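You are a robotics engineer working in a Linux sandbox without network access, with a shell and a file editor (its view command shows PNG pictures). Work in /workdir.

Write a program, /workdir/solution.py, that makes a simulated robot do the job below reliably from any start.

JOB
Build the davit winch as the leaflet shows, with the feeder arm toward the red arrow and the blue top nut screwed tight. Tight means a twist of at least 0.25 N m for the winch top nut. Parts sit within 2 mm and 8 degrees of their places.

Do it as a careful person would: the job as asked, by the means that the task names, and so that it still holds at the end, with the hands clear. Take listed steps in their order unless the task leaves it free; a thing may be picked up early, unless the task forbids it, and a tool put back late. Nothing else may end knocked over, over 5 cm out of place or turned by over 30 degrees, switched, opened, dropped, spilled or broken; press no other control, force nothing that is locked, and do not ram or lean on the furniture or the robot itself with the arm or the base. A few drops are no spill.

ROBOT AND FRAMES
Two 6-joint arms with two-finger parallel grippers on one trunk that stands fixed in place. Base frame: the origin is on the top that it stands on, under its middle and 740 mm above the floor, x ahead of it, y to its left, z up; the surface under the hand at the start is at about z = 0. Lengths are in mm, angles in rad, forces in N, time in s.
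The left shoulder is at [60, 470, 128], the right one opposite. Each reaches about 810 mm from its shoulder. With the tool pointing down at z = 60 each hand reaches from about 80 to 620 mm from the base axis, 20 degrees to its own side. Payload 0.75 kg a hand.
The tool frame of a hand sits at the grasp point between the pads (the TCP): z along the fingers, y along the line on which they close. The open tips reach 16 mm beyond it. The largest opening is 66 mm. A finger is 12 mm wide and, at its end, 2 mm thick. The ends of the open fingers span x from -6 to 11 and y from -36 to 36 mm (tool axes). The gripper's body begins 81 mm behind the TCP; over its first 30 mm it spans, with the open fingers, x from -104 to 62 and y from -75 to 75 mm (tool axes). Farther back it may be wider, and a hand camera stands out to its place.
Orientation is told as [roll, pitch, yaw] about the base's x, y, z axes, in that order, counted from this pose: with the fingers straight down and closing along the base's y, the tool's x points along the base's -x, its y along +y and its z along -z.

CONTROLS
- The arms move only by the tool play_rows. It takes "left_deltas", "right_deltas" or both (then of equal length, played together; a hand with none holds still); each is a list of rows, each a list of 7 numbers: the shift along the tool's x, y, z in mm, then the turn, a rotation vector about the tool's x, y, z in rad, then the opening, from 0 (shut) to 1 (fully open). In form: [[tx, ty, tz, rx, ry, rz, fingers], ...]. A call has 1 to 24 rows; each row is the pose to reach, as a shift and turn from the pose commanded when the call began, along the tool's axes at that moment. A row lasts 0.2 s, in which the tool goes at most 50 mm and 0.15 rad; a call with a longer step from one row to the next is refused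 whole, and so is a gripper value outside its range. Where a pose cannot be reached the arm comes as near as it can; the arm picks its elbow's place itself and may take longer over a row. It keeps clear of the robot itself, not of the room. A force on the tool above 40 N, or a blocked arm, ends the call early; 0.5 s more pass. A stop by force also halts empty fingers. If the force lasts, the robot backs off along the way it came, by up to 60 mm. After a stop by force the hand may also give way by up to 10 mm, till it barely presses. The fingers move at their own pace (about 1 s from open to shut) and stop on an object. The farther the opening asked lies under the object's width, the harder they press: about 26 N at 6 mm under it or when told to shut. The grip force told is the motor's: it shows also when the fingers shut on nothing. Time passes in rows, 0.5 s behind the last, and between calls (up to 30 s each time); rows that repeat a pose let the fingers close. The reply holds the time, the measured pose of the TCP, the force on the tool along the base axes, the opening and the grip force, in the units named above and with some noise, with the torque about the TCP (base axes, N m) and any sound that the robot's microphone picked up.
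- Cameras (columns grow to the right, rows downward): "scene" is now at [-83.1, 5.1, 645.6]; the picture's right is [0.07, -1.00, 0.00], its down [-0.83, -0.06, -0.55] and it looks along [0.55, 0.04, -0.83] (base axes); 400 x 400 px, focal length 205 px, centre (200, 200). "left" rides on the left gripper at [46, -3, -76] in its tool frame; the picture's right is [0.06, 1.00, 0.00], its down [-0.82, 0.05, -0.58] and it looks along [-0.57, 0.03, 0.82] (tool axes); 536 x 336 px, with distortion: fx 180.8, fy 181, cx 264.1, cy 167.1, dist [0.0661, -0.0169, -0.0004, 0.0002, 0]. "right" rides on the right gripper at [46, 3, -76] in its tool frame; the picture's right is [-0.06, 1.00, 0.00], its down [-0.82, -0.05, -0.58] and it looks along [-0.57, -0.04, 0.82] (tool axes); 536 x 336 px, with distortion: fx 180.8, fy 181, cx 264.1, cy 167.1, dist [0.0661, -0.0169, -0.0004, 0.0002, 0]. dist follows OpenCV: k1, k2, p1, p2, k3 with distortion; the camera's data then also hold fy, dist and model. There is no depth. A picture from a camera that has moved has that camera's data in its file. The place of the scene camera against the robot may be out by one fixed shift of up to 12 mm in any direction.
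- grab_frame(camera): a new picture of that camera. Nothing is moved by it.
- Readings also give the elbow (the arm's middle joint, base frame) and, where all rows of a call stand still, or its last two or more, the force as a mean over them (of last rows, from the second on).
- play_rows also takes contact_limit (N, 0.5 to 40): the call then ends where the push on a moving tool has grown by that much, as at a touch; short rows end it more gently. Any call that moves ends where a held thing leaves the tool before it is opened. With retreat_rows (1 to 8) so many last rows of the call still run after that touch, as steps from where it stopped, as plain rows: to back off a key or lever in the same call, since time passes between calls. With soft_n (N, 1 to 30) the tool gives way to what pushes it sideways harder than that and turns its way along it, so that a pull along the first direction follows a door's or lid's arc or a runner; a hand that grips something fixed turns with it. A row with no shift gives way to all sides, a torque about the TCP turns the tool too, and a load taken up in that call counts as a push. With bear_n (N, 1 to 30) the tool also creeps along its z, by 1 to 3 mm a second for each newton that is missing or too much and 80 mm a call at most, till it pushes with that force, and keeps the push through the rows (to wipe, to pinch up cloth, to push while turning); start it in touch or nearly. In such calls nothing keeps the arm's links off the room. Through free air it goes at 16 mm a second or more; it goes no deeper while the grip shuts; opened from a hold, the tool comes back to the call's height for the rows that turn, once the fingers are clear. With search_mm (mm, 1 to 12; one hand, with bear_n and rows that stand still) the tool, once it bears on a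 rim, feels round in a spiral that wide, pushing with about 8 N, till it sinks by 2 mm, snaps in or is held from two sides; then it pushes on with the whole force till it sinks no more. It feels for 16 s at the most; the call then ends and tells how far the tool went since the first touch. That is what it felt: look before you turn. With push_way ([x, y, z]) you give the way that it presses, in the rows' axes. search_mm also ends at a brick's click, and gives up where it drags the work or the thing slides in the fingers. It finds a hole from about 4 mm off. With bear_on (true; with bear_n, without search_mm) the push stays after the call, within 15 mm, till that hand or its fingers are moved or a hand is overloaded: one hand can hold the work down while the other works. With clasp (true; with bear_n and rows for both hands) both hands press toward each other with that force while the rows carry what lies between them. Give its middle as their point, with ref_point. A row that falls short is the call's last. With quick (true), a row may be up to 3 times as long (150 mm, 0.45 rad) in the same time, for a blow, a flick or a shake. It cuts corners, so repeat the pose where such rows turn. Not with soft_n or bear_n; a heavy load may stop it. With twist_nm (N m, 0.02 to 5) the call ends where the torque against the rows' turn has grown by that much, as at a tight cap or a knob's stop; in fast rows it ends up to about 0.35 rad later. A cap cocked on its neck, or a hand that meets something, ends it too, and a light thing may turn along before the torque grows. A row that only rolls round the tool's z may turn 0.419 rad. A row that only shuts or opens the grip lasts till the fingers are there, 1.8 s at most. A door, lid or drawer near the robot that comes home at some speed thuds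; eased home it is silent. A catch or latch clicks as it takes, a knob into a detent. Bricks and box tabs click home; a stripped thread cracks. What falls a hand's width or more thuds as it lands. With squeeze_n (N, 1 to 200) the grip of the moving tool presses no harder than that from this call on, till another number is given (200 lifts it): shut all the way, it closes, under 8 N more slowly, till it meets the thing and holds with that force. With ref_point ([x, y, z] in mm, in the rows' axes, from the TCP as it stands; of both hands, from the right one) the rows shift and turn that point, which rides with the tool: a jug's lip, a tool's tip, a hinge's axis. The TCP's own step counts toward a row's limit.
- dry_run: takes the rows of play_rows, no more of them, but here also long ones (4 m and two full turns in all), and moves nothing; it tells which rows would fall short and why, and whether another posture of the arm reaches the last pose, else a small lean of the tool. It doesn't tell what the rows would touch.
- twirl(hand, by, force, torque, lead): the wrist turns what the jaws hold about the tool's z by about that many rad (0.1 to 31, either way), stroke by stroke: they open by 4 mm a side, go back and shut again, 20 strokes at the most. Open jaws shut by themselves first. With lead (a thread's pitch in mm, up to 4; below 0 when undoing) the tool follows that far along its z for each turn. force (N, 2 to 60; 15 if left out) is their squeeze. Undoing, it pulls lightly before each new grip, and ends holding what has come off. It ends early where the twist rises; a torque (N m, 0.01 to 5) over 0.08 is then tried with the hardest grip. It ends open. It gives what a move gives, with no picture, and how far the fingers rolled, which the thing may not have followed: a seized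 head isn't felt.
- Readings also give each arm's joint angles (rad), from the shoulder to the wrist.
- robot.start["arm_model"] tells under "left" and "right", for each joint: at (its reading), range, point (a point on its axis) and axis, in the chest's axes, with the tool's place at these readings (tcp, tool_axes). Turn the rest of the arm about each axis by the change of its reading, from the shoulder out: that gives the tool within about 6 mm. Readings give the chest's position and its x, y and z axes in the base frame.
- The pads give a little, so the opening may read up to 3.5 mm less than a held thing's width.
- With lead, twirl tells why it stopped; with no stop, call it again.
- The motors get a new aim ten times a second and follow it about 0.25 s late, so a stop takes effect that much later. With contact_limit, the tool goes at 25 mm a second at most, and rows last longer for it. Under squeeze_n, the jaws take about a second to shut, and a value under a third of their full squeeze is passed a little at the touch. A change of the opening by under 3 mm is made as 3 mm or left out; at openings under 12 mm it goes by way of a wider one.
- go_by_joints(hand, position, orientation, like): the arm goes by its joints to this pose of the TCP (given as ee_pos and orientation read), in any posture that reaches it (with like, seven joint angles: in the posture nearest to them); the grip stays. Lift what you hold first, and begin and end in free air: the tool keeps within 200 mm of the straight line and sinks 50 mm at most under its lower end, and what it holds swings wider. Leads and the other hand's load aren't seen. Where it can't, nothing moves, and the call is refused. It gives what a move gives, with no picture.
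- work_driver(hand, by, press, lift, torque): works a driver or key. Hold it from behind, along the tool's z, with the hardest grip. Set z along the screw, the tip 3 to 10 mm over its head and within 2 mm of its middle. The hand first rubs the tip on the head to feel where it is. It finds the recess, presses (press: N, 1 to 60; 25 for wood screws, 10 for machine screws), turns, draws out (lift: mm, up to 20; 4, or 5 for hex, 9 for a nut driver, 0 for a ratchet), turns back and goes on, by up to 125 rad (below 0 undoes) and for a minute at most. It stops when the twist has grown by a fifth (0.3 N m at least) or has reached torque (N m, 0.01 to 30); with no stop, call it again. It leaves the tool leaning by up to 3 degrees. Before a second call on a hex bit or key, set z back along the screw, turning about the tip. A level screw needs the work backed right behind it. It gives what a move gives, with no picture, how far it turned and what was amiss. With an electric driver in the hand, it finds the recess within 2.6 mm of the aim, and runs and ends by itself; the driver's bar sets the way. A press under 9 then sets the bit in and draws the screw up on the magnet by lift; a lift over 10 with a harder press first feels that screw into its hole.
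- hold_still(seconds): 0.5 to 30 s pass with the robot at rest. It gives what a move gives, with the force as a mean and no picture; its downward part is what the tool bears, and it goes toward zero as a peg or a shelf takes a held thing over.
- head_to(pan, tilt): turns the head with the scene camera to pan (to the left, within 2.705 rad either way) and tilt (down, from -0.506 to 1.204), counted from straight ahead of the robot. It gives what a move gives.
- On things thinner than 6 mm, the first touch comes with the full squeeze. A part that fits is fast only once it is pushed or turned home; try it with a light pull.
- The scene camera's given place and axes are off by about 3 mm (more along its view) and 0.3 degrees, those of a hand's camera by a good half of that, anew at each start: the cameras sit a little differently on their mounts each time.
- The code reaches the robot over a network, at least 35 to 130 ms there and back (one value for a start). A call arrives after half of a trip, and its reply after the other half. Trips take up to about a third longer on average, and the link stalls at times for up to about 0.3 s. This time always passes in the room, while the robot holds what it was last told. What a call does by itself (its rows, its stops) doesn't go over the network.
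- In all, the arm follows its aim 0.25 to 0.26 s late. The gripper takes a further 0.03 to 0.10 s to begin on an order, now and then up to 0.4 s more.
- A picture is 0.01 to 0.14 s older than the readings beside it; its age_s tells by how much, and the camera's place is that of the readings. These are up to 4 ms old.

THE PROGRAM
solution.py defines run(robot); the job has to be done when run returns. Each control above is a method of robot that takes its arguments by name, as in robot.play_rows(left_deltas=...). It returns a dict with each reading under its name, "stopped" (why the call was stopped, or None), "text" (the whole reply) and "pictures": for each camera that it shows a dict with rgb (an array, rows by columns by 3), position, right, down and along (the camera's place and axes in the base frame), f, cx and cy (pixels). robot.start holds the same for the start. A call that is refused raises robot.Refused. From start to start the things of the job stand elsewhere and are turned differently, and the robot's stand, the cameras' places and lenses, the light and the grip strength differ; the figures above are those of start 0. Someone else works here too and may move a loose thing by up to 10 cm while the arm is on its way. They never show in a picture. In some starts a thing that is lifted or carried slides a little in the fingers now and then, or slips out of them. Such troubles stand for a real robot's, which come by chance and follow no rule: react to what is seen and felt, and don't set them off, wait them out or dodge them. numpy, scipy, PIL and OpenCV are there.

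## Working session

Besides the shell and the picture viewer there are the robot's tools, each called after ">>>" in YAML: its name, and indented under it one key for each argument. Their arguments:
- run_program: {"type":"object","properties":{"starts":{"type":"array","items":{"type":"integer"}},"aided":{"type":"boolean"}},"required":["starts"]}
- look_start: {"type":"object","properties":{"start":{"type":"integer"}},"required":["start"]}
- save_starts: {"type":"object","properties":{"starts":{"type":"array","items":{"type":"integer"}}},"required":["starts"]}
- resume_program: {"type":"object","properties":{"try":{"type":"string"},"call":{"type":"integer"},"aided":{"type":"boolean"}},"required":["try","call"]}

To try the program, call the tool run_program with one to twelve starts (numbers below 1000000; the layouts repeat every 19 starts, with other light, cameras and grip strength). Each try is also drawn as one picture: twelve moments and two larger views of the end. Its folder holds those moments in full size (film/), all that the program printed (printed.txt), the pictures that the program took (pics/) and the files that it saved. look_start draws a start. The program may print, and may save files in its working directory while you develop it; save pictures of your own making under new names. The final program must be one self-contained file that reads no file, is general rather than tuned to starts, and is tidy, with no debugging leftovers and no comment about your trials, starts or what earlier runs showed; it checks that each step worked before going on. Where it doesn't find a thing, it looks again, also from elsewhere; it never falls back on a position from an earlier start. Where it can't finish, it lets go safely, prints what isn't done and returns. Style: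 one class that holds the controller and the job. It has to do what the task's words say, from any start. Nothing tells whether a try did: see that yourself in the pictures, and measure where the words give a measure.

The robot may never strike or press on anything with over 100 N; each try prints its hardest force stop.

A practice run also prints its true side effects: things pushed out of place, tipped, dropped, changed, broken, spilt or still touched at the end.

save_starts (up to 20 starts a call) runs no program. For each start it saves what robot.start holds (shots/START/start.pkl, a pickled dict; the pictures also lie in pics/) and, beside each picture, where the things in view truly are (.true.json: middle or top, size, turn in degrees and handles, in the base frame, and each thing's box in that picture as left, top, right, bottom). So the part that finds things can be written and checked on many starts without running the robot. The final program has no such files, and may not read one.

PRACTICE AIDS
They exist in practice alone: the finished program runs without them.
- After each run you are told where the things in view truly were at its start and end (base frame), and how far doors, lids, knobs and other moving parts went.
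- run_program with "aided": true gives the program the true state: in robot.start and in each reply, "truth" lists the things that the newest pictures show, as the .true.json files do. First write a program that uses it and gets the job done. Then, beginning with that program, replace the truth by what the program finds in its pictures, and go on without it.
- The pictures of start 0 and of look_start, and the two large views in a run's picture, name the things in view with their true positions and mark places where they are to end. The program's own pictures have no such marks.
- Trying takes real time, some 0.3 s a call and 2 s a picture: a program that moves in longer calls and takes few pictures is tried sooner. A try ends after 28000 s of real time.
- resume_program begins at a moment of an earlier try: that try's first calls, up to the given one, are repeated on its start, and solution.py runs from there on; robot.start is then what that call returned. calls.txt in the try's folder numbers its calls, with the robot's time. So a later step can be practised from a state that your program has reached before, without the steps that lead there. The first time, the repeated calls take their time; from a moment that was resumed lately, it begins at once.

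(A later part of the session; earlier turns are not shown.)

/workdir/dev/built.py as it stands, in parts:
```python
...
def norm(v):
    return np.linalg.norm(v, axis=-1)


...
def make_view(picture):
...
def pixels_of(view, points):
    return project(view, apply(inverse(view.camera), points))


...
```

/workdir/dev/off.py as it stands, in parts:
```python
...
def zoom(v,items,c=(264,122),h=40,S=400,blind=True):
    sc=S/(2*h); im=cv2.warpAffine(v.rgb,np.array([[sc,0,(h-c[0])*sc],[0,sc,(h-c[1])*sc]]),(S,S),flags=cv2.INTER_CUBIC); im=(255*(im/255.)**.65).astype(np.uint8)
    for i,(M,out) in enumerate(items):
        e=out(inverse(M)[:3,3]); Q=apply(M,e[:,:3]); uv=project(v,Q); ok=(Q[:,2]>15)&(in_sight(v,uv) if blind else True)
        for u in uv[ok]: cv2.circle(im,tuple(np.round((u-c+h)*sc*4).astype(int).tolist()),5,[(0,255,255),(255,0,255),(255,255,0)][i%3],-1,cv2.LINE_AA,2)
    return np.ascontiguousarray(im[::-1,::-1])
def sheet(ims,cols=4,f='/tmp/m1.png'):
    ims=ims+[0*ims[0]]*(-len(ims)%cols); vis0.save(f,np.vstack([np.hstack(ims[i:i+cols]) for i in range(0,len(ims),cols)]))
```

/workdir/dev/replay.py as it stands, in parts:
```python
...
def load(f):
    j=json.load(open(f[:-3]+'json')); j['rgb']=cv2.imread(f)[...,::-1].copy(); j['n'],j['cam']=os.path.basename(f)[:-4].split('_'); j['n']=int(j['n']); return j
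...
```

>>> run_program:
  starts: [171,172,173,174,175,176,178,179,180,166,167,168]

```text
start 171: the program ran to its end; ended at 920 s after 771 calls; force stops 0; side effects: none; picture: runs/050_start171/film.png
truly, at the start (base frame, mm): gear axle middle [339.0, -120.0, 25.0], turned 45.0 degrees; large winch gear middle [297.0, -163.0, 14.0], turned 45.0 degrees; small winch gear middle [251.0, -209.0, 14.0], turned 45.0 degrees; gear axle middle [297.0, -78.0, 25.0], turned 45.0 degrees; large winch gear middle [255.0, -120.0, 14.0], turned 45.0 degrees; thrust ring middle [233.0, -28.0, 13.0], turned 45.0 degrees; roller bearing middle [177.0, -85.0, 17.0], turned 45.0 degrees; bearing spacer middle [124.0, -138.0, 14.0], turned 45.0 degrees; roller bearing middle [124.0, -32.0, 17.0], turned 45.0 degrees; winch drum middle [453.0, 240.0, 49.0], turned 45.0 degrees; black tailing jaw middle [544.0, 106.0, 16.0], turned 45.0 degrees; grey tailing jaw middle [619.0, 180.0, 16.0], turned 45.0 degrees; line feeder arm middle [590.0, 300.0, 30.0], turned 45.0 degrees; winch spindle middle [182.0, 30.0, 58.0], turned 45.0 degrees; winch top nut middle [679.0, 240.0, 16.0], turned 45.0 degrees; winch leaflet middle [197.0, 266.0, 133.0], turned 43.0 degrees
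truly, at the end (base frame, mm): winch drum middle [356.0, 75.0, 78.0], turned 23.0 degrees; black tailing jaw middle [357.0, 74.0, 125.0], turned 28.0 degrees; grey tailing jaw middle [357.0, 75.0, 138.0], turned 17.0 degrees; line feeder arm middle [367.0, 84.0, 137.0], turned 42.0 degrees; winch spindle middle [357.0, 74.0, 125.0], turned 61.0 degrees; winch top nut middle [357.0, 74.0, 160.0], turned -37.0 degrees; winch leaflet middle [197.0, 266.0, 133.0], turned 43.0 degrees
The winch is built, and its top nut is tight at 0.44 N m.

start 172: the program ran to its end; ended at 975 s after 801 calls; force stops 0; side effects: none; picture: runs/050_start172/film.png
truly, at the start (base frame, mm): gear axle middle [339.0, -120.0, 25.0], turned 45.0 degrees; large winch gear middle [297.0, -163.0, 14.0], turned 45.0 degrees; gear axle middle [297.0, -78.0, 25.0], turned 45.0 degrees; large winch gear middle [255.0, -120.0, 14.0], turned 45.0 degrees; thrust ring middle [233.0, -28.0, 13.0], turned 45.0 degrees; roller bearing middle [177.0, -85.0, 17.0], turned 45.0 degrees; bearing spacer middle [124.0, -138.0, 14.0], turned 45.0 degrees; roller bearing middle [124.0, -32.0, 17.0], turned 45.0 degrees; winch drum middle [453.0, 240.0, 49.0], turned 45.0 degrees; black tailing jaw middle [544.0, 106.0, 16.0], turned 45.0 degrees; grey tailing jaw middle [619.0, 180.0, 16.0], turned 45.0 degrees; line feeder arm middle [590.0, 300.0, 30.0], turned 45.0 degrees; winch spindle middle [182.0, 30.0, 58.0], turned 45.0 degrees; winch top nut middle [679.0, 240.0, 16.0], turned 45.0 degrees; winch leaflet middle [154.0, 250.0, 133.0], turned 44.0 degrees; winch pedestal middle [357.0, 74.0, 85.0], turned 45.0 degrees
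truly, at the end (base frame, mm): winch drum middle [357.0, 75.0, 78.0], turned 20.0 degrees; black tailing jaw middle [357.0, 75.0, 125.0], turned 20.0 degrees; grey tailing jaw middle [357.0, 74.0, 138.0], turned -10.0 degrees; line feeder arm middle [367.0, 84.0, 137.0], turned 44.0 degrees; winch spindle middle [357.0, 75.0, 125.0], turned 60.0 degrees; winch top nut middle [357.0, 74.0, 160.0], turned 32.0 degrees; winch leaflet middle [154.0, 250.0, 133.0], turned 44.0 degrees
truly, parts that move: blue mailer front wall turns from 90 (shut) to 0 (open) degrees: 0 at the start, 0 to 0 on the way, 0 at the end
grey jaw: the fingers are blocked
The winch is built, and its top nut is tight at 0.35 N m.

start 173: the program ran to its end; ended at 878 s after 750 calls; force stops 0; side effects: none; picture: runs/050_start173/film.png
truly, at the start (base frame, mm): gear axle middle [339.0, -120.0, 25.0], turned 45.0 degrees; large winch gear middle [297.0, -163.0, 14.0], turned 45.0 degrees; small winch gear middle [251.0, -209.0, 14.0], turned 45.0 degrees; gear axle middle [297.0, -78.0, 25.0], turned 45.0 degrees; large winch gear middle [255.0, -120.0, 14.0], turned 45.0 degrees; thrust ring middle [233.0, -28.0, 13.0], turned 45.0 degrees; roller bearing middle [177.0, -85.0, 17.0], turned 45.0 degrees; bearing spacer middle [124.0, -138.0, 14.0], turned 45.0 degrees; roller bearing middle [124.0, -32.0, 17.0], turned 45.0 degrees; winch drum middle [453.0, 240.0, 49.0], turned 45.0 degrees; black tailing jaw middle [544.0, 106.0, 16.0], turned 45.0 degrees; grey tailing jaw middle [619.0, 180.0, 16.0], turned 45.0 degrees; line feeder arm middle [590.0, 300.0, 30.0], turned 45.0 degrees; winch spindle middle [182.0, 30.0, 58.0], turned 45.0 degrees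; winch top nut middle [679.0, 240.0, 16.0], turned 45.0 degrees; winch pedestal middle [357.0, 74.0, 85.0], turned 45.0 degrees
truly, at the end (base frame, mm): winch drum middle [357.0, 74.0, 78.0], turned 21.0 degrees; black tailing jaw middle [358.0, 74.0, 125.0], turned 19.0 degrees; grey tailing jaw middle [357.0, 75.0, 138.0], turned 9.0 degrees; line feeder arm middle [367.0, 84.0, 137.0], turned 43.0 degrees; winch spindle middle [357.0, 74.0, 125.0], turned 61.0 degrees; winch top nut middle [357.0, 74.0, 160.0], turned -29.0 degrees; winch leaflet middle [151.0, 248.0, 133.0], turned 42.0 degrees
The winch is built, and its top nut is tight at 0.45 N m.

start 174: the program ran to its end; ended at 967 s after 805 calls; force stops 0; side effects: none; picture: runs/050_start174/film.png
truly, at the start (base frame, mm): large winch gear middle [297.0, -163.0, 14.0], turned 45.0 degrees; small winch gear middle [251.0, -209.0, 14.0], turned 45.0 degrees; large winch gear middle [255.0, -120.0, 14.0], turned 45.0 degrees; small winch gear middle [209.0, -166.0, 14.0], turned 45.0 degrees; thrust ring middle [233.0, -28.0, 13.0], turned 45.0 degrees; roller bearing middle [177.0, -85.0, 17.0], turned 45.0 degrees; bearing spacer middle [124.0, -138.0, 14.0], turned 45.0 degrees; roller bearing middle [124.0, -32.0, 17.0], turned 45.0 degrees; winch drum middle [453.0, 240.0, 49.0], turned 45.0 degrees; black tailing jaw middle [544.0, 106.0, 16.0], turned 45.0 degrees; grey tailing jaw middle [619.0, 180.0, 16.0], turned 45.0 degrees; line feeder arm middle [590.0, 300.0, 30.0], turned 45.0 degrees; winch spindle middle [182.0, 30.0, 58.0], turned 45.0 degrees; winch top nut middle [679.0, 240.0, 16.0], turned 45.0 degrees
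truly, at the end (base frame, mm): winch drum middle [357.0, 74.0, 78.0], turned 20.0 degrees; black tailing jaw middle [357.0, 74.0, 125.0], turned 30.0 degrees; grey tailing jaw middle [357.0, 74.0, 138.0], turned 8.0 degrees; line feeder arm middle [367.0, 83.0, 137.0], turned 42.0 degrees; winch spindle middle [357.0, 74.0, 125.0], turned 61.0 degrees; winch top nut middle [357.0, 74.0, 160.0], turned -97.0 degrees; winch leaflet middle [144.0, 246.0, 133.0], turned 47.0 degrees
truly, parts that move: blue mailer front wall turns from 90 (shut) to 0 (open) degrees: 0 at the start, 0 to 0 on the way, 0 at the end
drum: a move was cut short (stopped in row 5 (left hand): the held thing left the tool; the commanded pose is now the measured one)
The winch is built, and its top nut is tight at 0.41 N m.

start 175: the simulator could not run this start; take another

start 176: the simulator could not run this start; take another

start 178: the program ran to its end; ended at 848 s after 736 calls; force stops 0; side effects: none; picture: runs/050_start178/film.png
truly, at the start (base frame, mm): gear axle middle [339.0, -120.0, 25.0], turned 45.0 degrees; large winch gear middle [297.0, -163.0, 14.0], turned 45.0 degrees; gear axle middle [297.0, -78.0, 25.0], turned 45.0 degrees; large winch gear middle [255.0, -120.0, 14.0], turned 45.0 degrees; thrust ring middle [233.0, -28.0, 13.0], turned 45.0 degrees; roller bearing middle [177.0, -85.0, 17.0], turned 45.0 degrees; bearing spacer middle [124.0, -138.0, 14.0], turned 45.0 degrees; roller bearing middle [124.0, -32.0, 17.0], turned 45.0 degrees; winch drum middle [453.0, 240.0, 49.0], turned 45.0 degrees; black tailing jaw middle [544.0, 106.0, 16.0], turned 45.0 degrees; grey tailing jaw middle [619.0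, 180.0, 16.0], turned 45.0 degrees; line feeder arm middle [590.0, 300.0, 30.0], turned 45.0 degrees; winch spindle middle [182.0, 30.0, 58.0], turned 45.0 degrees; winch top nut middle [679.0, 240.0, 16.0], turned 45.0 degrees; winch leaflet middle [164.0, 252.0, 133.0], turned 44.0 degrees; winch pedestal middle [357.0, 74.0, 85.0], turned 45.0 degrees
truly, at the end (base frame, mm): winch drum middle [357.0, 75.0, 78.0], turned 20.0 degrees; black tailing jaw middle [357.0, 74.0, 125.0], turned 29.0 degrees; grey tailing jaw middle [357.0, 75.0, 138.0], turned 9.0 degrees; line feeder arm middle [367.0, 84.0, 137.0], turned 43.0 degrees; winch spindle middle [357.0, 75.0, 125.0], turned 61.0 degrees; winch top nut middle [357.0, 74.0, 160.0], turned -34.0 degrees; winch leaflet middle [164.0, 252.0, 133.0], turned 44.0 degrees
small gear: the part is not where it was
The winch is built, and its top nut is tight at 0.50 N m.

start 179: the program ran to its end; ended at 883 s after 770 calls; force stops 0; side effects: none; picture: runs/050_start179/film.png
truly, at the start (base frame, mm): gear axle middle [339.0, -120.0, 25.0], turned 45.0 degrees; large winch gear middle [297.0, -163.0, 14.0], turned 45.0 degrees; small winch gear middle [251.0, -209.0, 14.0], turned 45.0 degrees; gear axle middle [297.0, -78.0, 25.0], turned 45.0 degrees; large winch gear middle [255.0, -120.0, 14.0], turned 45.0 degrees; small winch gear middle [209.0, -166.0, 14.0], turned 45.0 degrees; thrust ring middle [233.0, -28.0, 13.0], turned 45.0 degrees; roller bearing middle [177.0, -85.0, 17.0], turned 45.0 degrees; bearing spacer middle [124.0, -138.0, 14.0], turned 45.0 degrees; roller bearing middle [124.0, -32.0, 17.0], turned 45.0 degrees; winch drum middle [453.0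, 240.0, 49.0], turned 45.0 degrees; black tailing jaw middle [544.0, 106.0, 16.0], turned 45.0 degrees; grey tailing jaw middle [619.0, 180.0, 16.0], turned 45.0 degrees; line feeder arm middle [590.0, 300.0, 30.0], turned 45.0 degrees; winch spindle middle [182.0, 30.0, 58.0], turned 45.0 degrees; winch top nut middle [679.0, 240.0, 16.0], turned 45.0 degrees
truly, at the end (base frame, mm): winch drum middle [358.0, 74.0, 78.0], turned 22.0 degrees; black tailing jaw middle [357.0, 75.0, 125.0], turned 0.0 degrees; grey tailing jaw middle [357.0, 75.0, 138.0], turned 9.0 degrees; line feeder arm middle [367.0, 84.0, 137.0], turned 43.0 degrees; winch spindle middle [357.0, 74.0, 125.0], turned 62.0 degrees; winch top nut middle [357.0, 74.0, 160.0], turned -8.0 degrees; winch leaflet middle [156.0, 245.0, 133.0], turned 44.0 degrees
truly, parts that move: blue mailer front wall turns from 90 (shut) to 0 (open) degrees: 0 at the start, 0 to 0 on the way, 0 at the end
black jaw: a move was cut short (stopped in row 6 (left hand): the held thing left the tool; the commanded pose is now the measured one)
The winch is built, and its top nut is tight at 0.44 N m.

start 180: the program ran to its end; ended at 1013 s after 788 calls; force stops 0; side effects: none; picture: runs/050_start180/film.png
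truly, at the start (base frame, mm): gear axle middle [339.0, -120.0, 25.0], turned 45.0 degrees; large winch gear middle [297.0, -163.0, 14.0], turned 45.0 degrees; small winch gear middle [251.0, -209.0, 14.0], turned 45.0 degrees; gear axle middle [297.0, -78.0, 25.0], turned 45.0 degrees; large winch gear middle [255.0, -120.0, 14.0], turned 45.0 degrees; thrust ring middle [233.0, -28.0, 13.0], turned 45.0 degrees; roller bearing middle [177.0, -85.0, 17.0], turned 45.0 degrees; bearing spacer middle [124.0, -138.0, 14.0], turned 45.0 degrees; roller bearing middle [124.0, -32.0, 17.0], turned 45.0 degrees; winch drum middle [453.0, 240.0, 49.0], turned 45.0 degrees; black tailing jaw middle [544.0, 106.0, 16.0], turned 45.0 degrees; grey tailing jaw middle [619.0, 180.0, 16.0], turned 45.0 degrees; line feeder arm middle [590.0, 300.0, 30.0], turned 45.0 degrees; winch spindle middle [182.0, 30.0, 58.0], turned 45.0 degrees; winch top nut middle [679.0, 240.0, 16.0], turned 45.0 degrees; winch pedestal middle [357.0, 74.0, 85.0], turned 45.0 degrees
truly, at the end (base frame, mm): winch drum middle [357.0, 74.0, 78.0], turned 23.0 degrees; black tailing jaw middle [357.0, 74.0, 125.0], turned 30.0 degrees; grey tailing jaw middle [357.0, 74.0, 138.0], turned 3.0 degrees; line feeder arm middle [368.0, 84.0, 137.0], turned 43.0 degrees; winch spindle middle [357.0, 74.0, 125.0], turned 61.0 degrees; winch top nut middle [357.0, 74.0, 160.0], turned -64.0 degrees; winch leaflet middle [160.0, 233.0, 133.0], turned 46.0 degrees
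truly, parts that move: blue mailer left front ear turns from 90 (shut) to 0 (open) degrees: -0 at the start, -0 to -0 on the way, -0 at the end
large gear: a move was cut short (stopped in row 4 (right hand): the held thing left the tool; the commanded pose is now the measured one)
thrust ring: it is not where it was
The winch is built, and its top nut is tight at 0.35 N m.

start 166: the program ran to its end; ended at 885 s after 750 calls; force stops 0; side effects: none; picture: runs/050_start166/film.png
truly, at the start (base frame, mm): gear axle middle [339.0, -120.0, 25.0], turned 45.0 degrees; large winch gear middle [297.0, -163.0, 14.0], turned 45.0 degrees; small winch gear middle [251.0, -209.0, 14.0], turned 45.0 degrees; gear axle middle [297.0, -78.0, 25.0], turned 45.0 degrees; large winch gear middle [255.0, -120.0, 14.0], turned 45.0 degrees; thrust ring middle [233.0, -28.0, 13.0], turned 45.0 degrees; roller bearing middle [177.0, -85.0, 17.0], turned 45.0 degrees; bearing spacer middle [124.0, -138.0, 14.0], turned 45.0 degrees; roller bearing middle [124.0, -32.0, 17.0], turned 45.0 degrees; winch drum middle [453.0, 240.0, 49.0], turned 45.0 degrees; black tailing jaw middle [544.0, 106.0, 16.0], turned 45.0 degrees; grey tailing jaw middle [619.0, 180.0, 16.0], turned 45.0 degrees; line feeder arm middle [590.0, 300.0, 30.0], turned 45.0 degrees; winch spindle middle [182.0, 30.0, 58.0], turned 45.0 degrees; winch top nut middle [679.0, 240.0, 16.0], turned 45.0 degrees; winch leaflet middle [211.0, 290.0, 133.0], turned 40.0 degrees
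truly, at the end (base frame, mm): winch drum middle [357.0, 74.0, 78.0], turned 20.0 degrees; black tailing jaw middle [357.0, 74.0, 125.0], turned 29.0 degrees; grey tailing jaw middle [357.0, 74.0, 138.0], turned 11.0 degrees; line feeder arm middle [367.0, 84.0, 137.0], turned 44.0 degrees; winch spindle middle [357.0, 75.0, 125.0], turned 60.0 degrees; winch top nut middle [357.0, 74.0, 160.0], turned -139.0 degrees; winch leaflet middle [211.0, 290.0, 133.0], turned 40.0 degrees
The winch is built, and its top nut is tight at 0.48 N m.

start 167: the program ran to its end; ended at 891 s after 780 calls; force stops 0; side effects: none; picture: runs/050_start167/film.png
truly, at the start (base frame, mm): gear axle middle [339.0, -120.0, 25.0], turned 45.0 degrees; large winch gear middle [297.0, -163.0, 14.0], turned 45.0 degrees; small winch gear middle [251.0, -209.0, 14.0], turned 45.0 degrees; gear axle middle [297.0, -78.0, 25.0], turned 45.0 degrees; large winch gear middle [255.0, -120.0, 14.0], turned 45.0 degrees; thrust ring middle [233.0, -28.0, 13.0], turned 45.0 degrees; roller bearing middle [177.0, -85.0, 17.0], turned 45.0 degrees; bearing spacer middle [124.0, -138.0, 14.0], turned 45.0 degrees; roller bearing middle [124.0, -32.0, 17.0], turned 45.0 degrees; winch drum middle [453.0, 240.0, 49.0], turned 45.0 degrees; black tailing jaw middle [544.0, 106.0, 16.0], turned 45.0 degrees; grey tailing jaw middle [619.0, 180.0, 16.0], turned 45.0 degrees; line feeder arm middle [590.0, 300.0, 30.0], turned 45.0 degrees; winch spindle middle [182.0, 30.0, 58.0], turned 45.0 degrees; winch top nut middle [679.0, 240.0, 16.0], turned 45.0 degrees; winch leaflet middle [176.0, 262.0, 133.0], turned 43.0 degrees
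truly, at the end (base frame, mm): winch drum middle [357.0, 74.0, 78.0], turned 20.0 degrees; black tailing jaw middle [357.0, 74.0, 125.0], turned 29.0 degrees; grey tailing jaw middle [358.0, 74.0, 138.0], turned 9.0 degrees; line feeder arm middle [368.0, 84.0, 137.0], turned 42.0 degrees; winch spindle middle [357.0, 74.0, 125.0], turned 61.0 degrees; winch top nut middle [357.0, 74.0, 160.0], turned -17.0 degrees; winch leaflet middle [176.0, 262.0, 133.0], turned 43.0 degrees
The winch is built, and its top nut is tight at 0.37 N m.

start 168: the program ran to its end; ended at 984 s after 765 calls; force stops 0; side effects: none; picture: runs/050_start168/film.png
truly, at the start (base frame, mm): gear axle middle [339.0, -120.0, 25.0], turned 45.0 degrees; large winch gear middle [297.0, -163.0, 14.0], turned 45.0 degrees; small winch gear middle [251.0, -209.0, 14.0], turned 45.0 degrees; winch pawl middle [209.0, -251.0, 19.0], turned 45.0 degrees; gear axle middle [297.0, -78.0, 25.0], turned 45.0 degrees; large winch gear middle [255.0, -120.0, 14.0], turned 45.0 degrees; small winch gear middle [209.0, -166.0, 14.0], turned 45.0 degrees; thrust ring middle [233.0, -28.0, 13.0], turned 45.0 degrees; roller bearing middle [177.0, -85.0, 17.0], turned 45.0 degrees; bearing spacer middle [124.0, -138.0, 14.0], turned 45.0 degrees; roller bearing middle [124.0, -32.0, 17.0], turned 45.0 degrees; winch drum middle [453.0, 240.0, 49.0], turned 45.0 degrees; black tailing jaw middle [544.0, 106.0, 16.0], turned 45.0 degrees; grey tailing jaw middle [619.0, 180.0, 16.0], turned 45.0 degrees; line feeder arm middle [590.0, 300.0, 30.0], turned 45.0 degrees; winch spindle middle [182.0, 30.0, 58.0], turned 45.0 degrees
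truly, at the end (base frame, mm): winch drum middle [357.0, 73.0, 78.0], turned 20.0 degrees; black tailing jaw middle [358.0, 74.0, 125.0], turned 29.0 degrees; grey tailing jaw middle [357.0, 75.0, 138.0], turned 8.0 degrees; line feeder arm middle [367.0, 84.0, 137.0], turned 43.0 degrees; winch spindle middle [357.0, 74.0, 125.0], turned 61.0 degrees; winch top nut middle [357.0, 74.0, 160.0], turned -70.0 degrees; winch leaflet middle [158.0, 258.0, 133.0], turned 40.0 degrees
The winch is built, and its top nut is tight at 0.39 N m.
```

```bash
cd /workdir; cmp solution.py dev/final_050.py && echo "solution.py is the version that ran"; ls runs | grep ^050; cat dev/z33.py; echo ------; cat dev/z34.py
```

```text
solution.py is the version that ran
050_start166
050_start167
050_start168
050_start171
050_start172
050_start173
050_start174
050_start178
050_start179
050_start180
from off import *
import json,os,re
runs=sorted(r for r in os.listdir('/workdir/runs') if r.startswith(sys.argv[1])); A=[];B=[]
def crop(f,j,p,half,t):
    j=dict(j); j['rgb']=cv2.imread(f)[...,::-1].copy(); v=make_view(j); c=pixels_of(v,np.array([p]))[0]; h=half*180/norm(v.camera[:3,3]-p)
    im=zoom(v,[],c,h,320); cv2.putText(im,t,(4,16),0,.55,(255,255,0),2); return im
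for r in runs:
    fs=sorted((f for f in glob.glob(f'/workdir/runs/{r}/pics/*.png') if 'scene' not in f),key=lambda f:int(os.path.basename(f).split('_')[0]))
    J=[json.load(open(f[:-3]+'json')) for f in fs]
    near=[i for i,j in enumerate(J) if i>len(J)*.45 and norm(np.array(j['position'])[:2]-(453,240))<75 and 'left' in fs[i]]
    i=near[0]-1
    A.append(crop(fs[i],J[i],np.array([357,74,70.]),75,r[9:]+' '+os.path.basename(fs[i])[:-4])); B.append(crop(fs[-1],J[-1],np.array([357,74,150.]),75,r[9:]))
sheet(A,4,'/tmp/m1.png'); sheet(B,4,'/tmp/m2.png')
------
from off import *
import json,os,re
runs=sorted(r for r in os.listdir('/workdir/runs') if r.startswith(sys.argv[1])); A=[];B=[]
def crop(f,j,p,half,t):
    j=dict(j); j['rgb']=cv2.imread(f)[...,::-1].copy(); v=make_view(j); c=pixels_of(v,np.array([p]))[0]; h=half*180/norm(v.camera[:3,3]-p)
    im=zoom(v,[],c,h,320); cv2.putText(im,t,(4,16),0,.55,(255,255,0),2); return im
for r in runs:
    fs=sorted((f for f in glob.glob(f'/workdir/runs/{r}/pics/*.png') if 'scene' not in f),key=lambda f:int(os.path.basename(f).split('_')[0]))
    J=[json.load(open(f[:-3]+'json')) for f in fs]
    near=[i for i,j in enumerate(J) if i>len(J)*.45 and norm(np.array(j['position'])[:2]-(453,240))<75 and 'left' in fs[i]]
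    i=max(k for k in range(near[0]) if "left" in fs[k] and norm(np.array(J[k]["position"])[:2]-(357,74))<110)
    A.append(crop(fs[i],J[i],np.array([357,74,70.]),75,r[9:]+' '+os.path.basename(fs[i])[:-4])); B.append(crop(fs[-1],J[-1],np.array([357,74,150.]),75,r[9:]))
sheet(A,4,'/tmp/m1.png'); sheet(B,4,'/tmp/m2.png')
```

```bash
cd /workdir/dev; python3 z33.py 050; cp /tmp/m1.png /tmp/a1.png; python3 z34.py 050; ls -la /tmp/a1.png /tmp/m1.png /tmp/m2.png
```

```text
-rw-r--r-- 1 agent agent 1239054 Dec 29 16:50 /tmp/a1.png
-rw-r--r-- 1 agent agent 1348195 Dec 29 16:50 /tmp/m1.png
-rw-r--r-- 1 agent agent 1466905 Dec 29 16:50 /tmp/m2.png
```

View /tmp/a1.png

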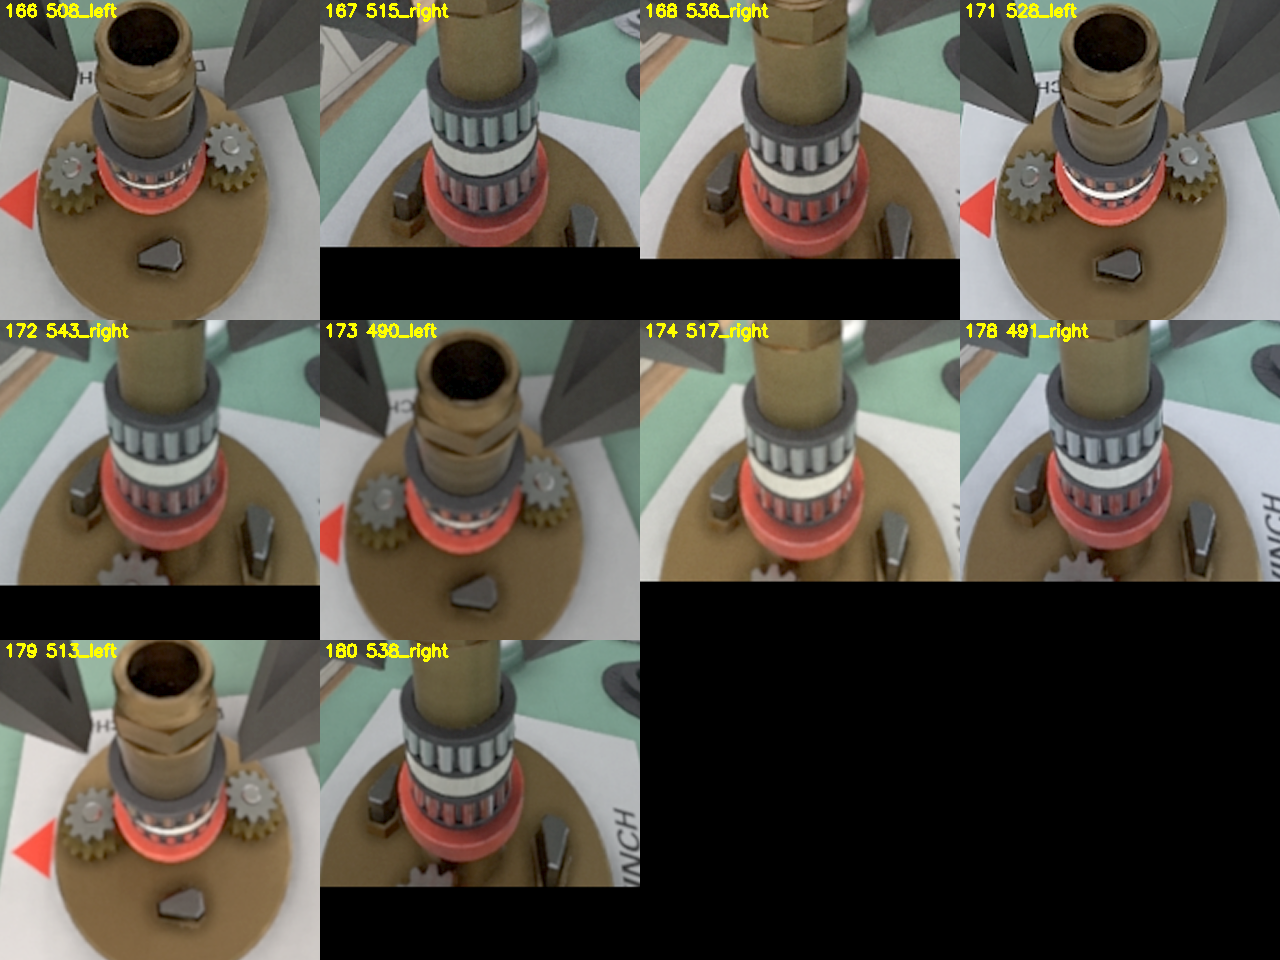

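View /tmp/m1.png

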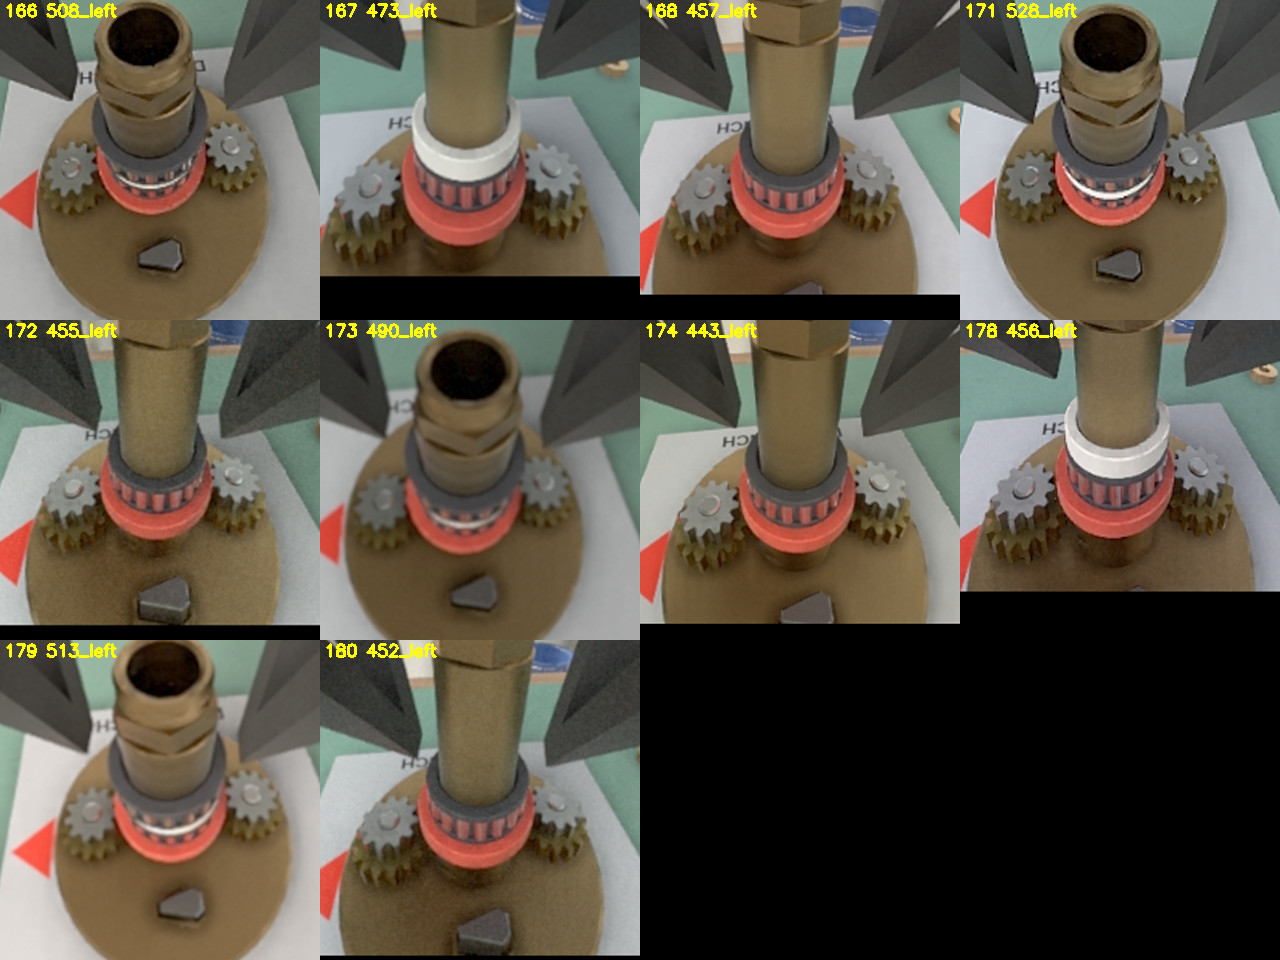

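View /tmp/m2.png

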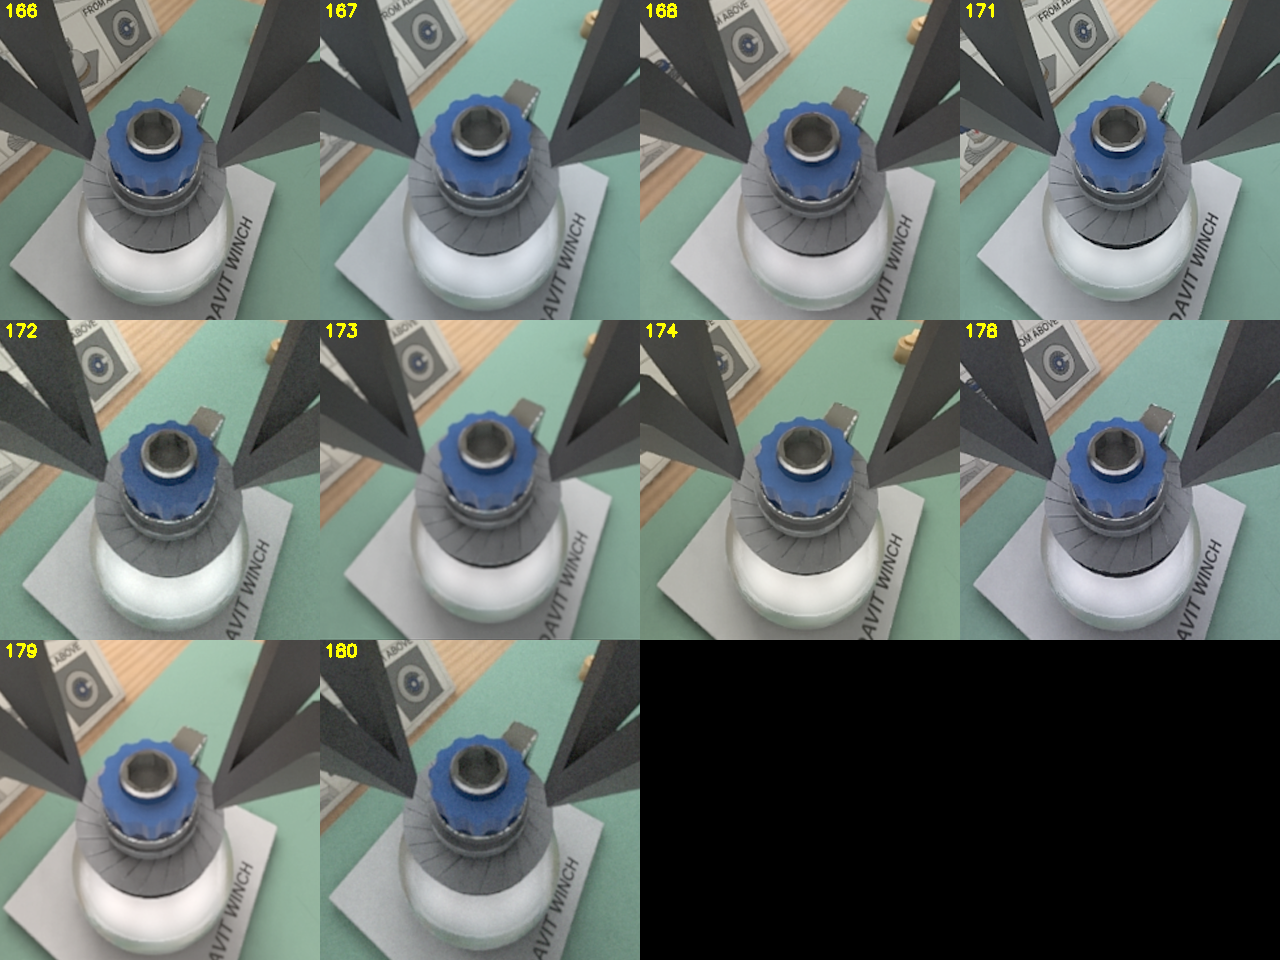

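```bash
cd /workdir/dev; cat > z51.py <<'EOF'
from off import *
import json,os
def crop(f,j,p,half,t):
    j=dict(j); j['rgb']=cv2.imread(f)[...,::-1].copy(); v=make_view(j); c=pixels_of(v,np.array([p]))[0]; h=half*180/norm(v.camera[:3,3]-p)
    im=zoom(v,[],c,h,320); cv2.putText(im,t,(4,16),0,.55,(255,255,0),2); return im
A=[]
for r in sys.argv[1:]:
    fs=sorted((f for f in glob.glob(f'/workdir/runs/{r}/pics/*.png') if 'scene' not in f),key=lambda f:int(os.path.basename(f).split('_')[0]))
    J=[json.load(open(f[:-3]+'json')) for f in fs]
    near=[i for i,j in enumerate(J) if i>len(J)*.45 and norm(np.array(j['position'])[:2]-(453,240))<75 and 'left' in fs[i]]
    i=max(k for k in range(near[0]) if "right" in fs[k] and norm(np.array(J[k]["position"])[:2]-(357,74))<130)
    A.append(crop(fs[i],J[i],np.array([357,74,60.]),75,r[9:]+' '+os.path.basename(fs[i])[:-4]))
sheet(A,4,'/tmp/m1.png')
EOF
python3 z51.py 050_start166 050_start171 050_start173 050_start179; cd ..; ls runs/050_start174; for r in runs/050_*; do echo $r $(grep -c -i -E "thud|crack" $r/calls.txt); done; grep -n -i -E "left the tool|thud" runs/050_start{174,179,180}/calls.txt | cut -c1-260
```

```text
calls.txt
film
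film.png
pics
printed.txt
solution.py
runs/050_start166 0
runs/050_start167 0
runs/050_start168 0
runs/050_start171 0
runs/050_start172 0
runs/050_start173 0
runs/050_start174 0
runs/050_start178 0
runs/050_start179 0
runs/050_start180 0
```

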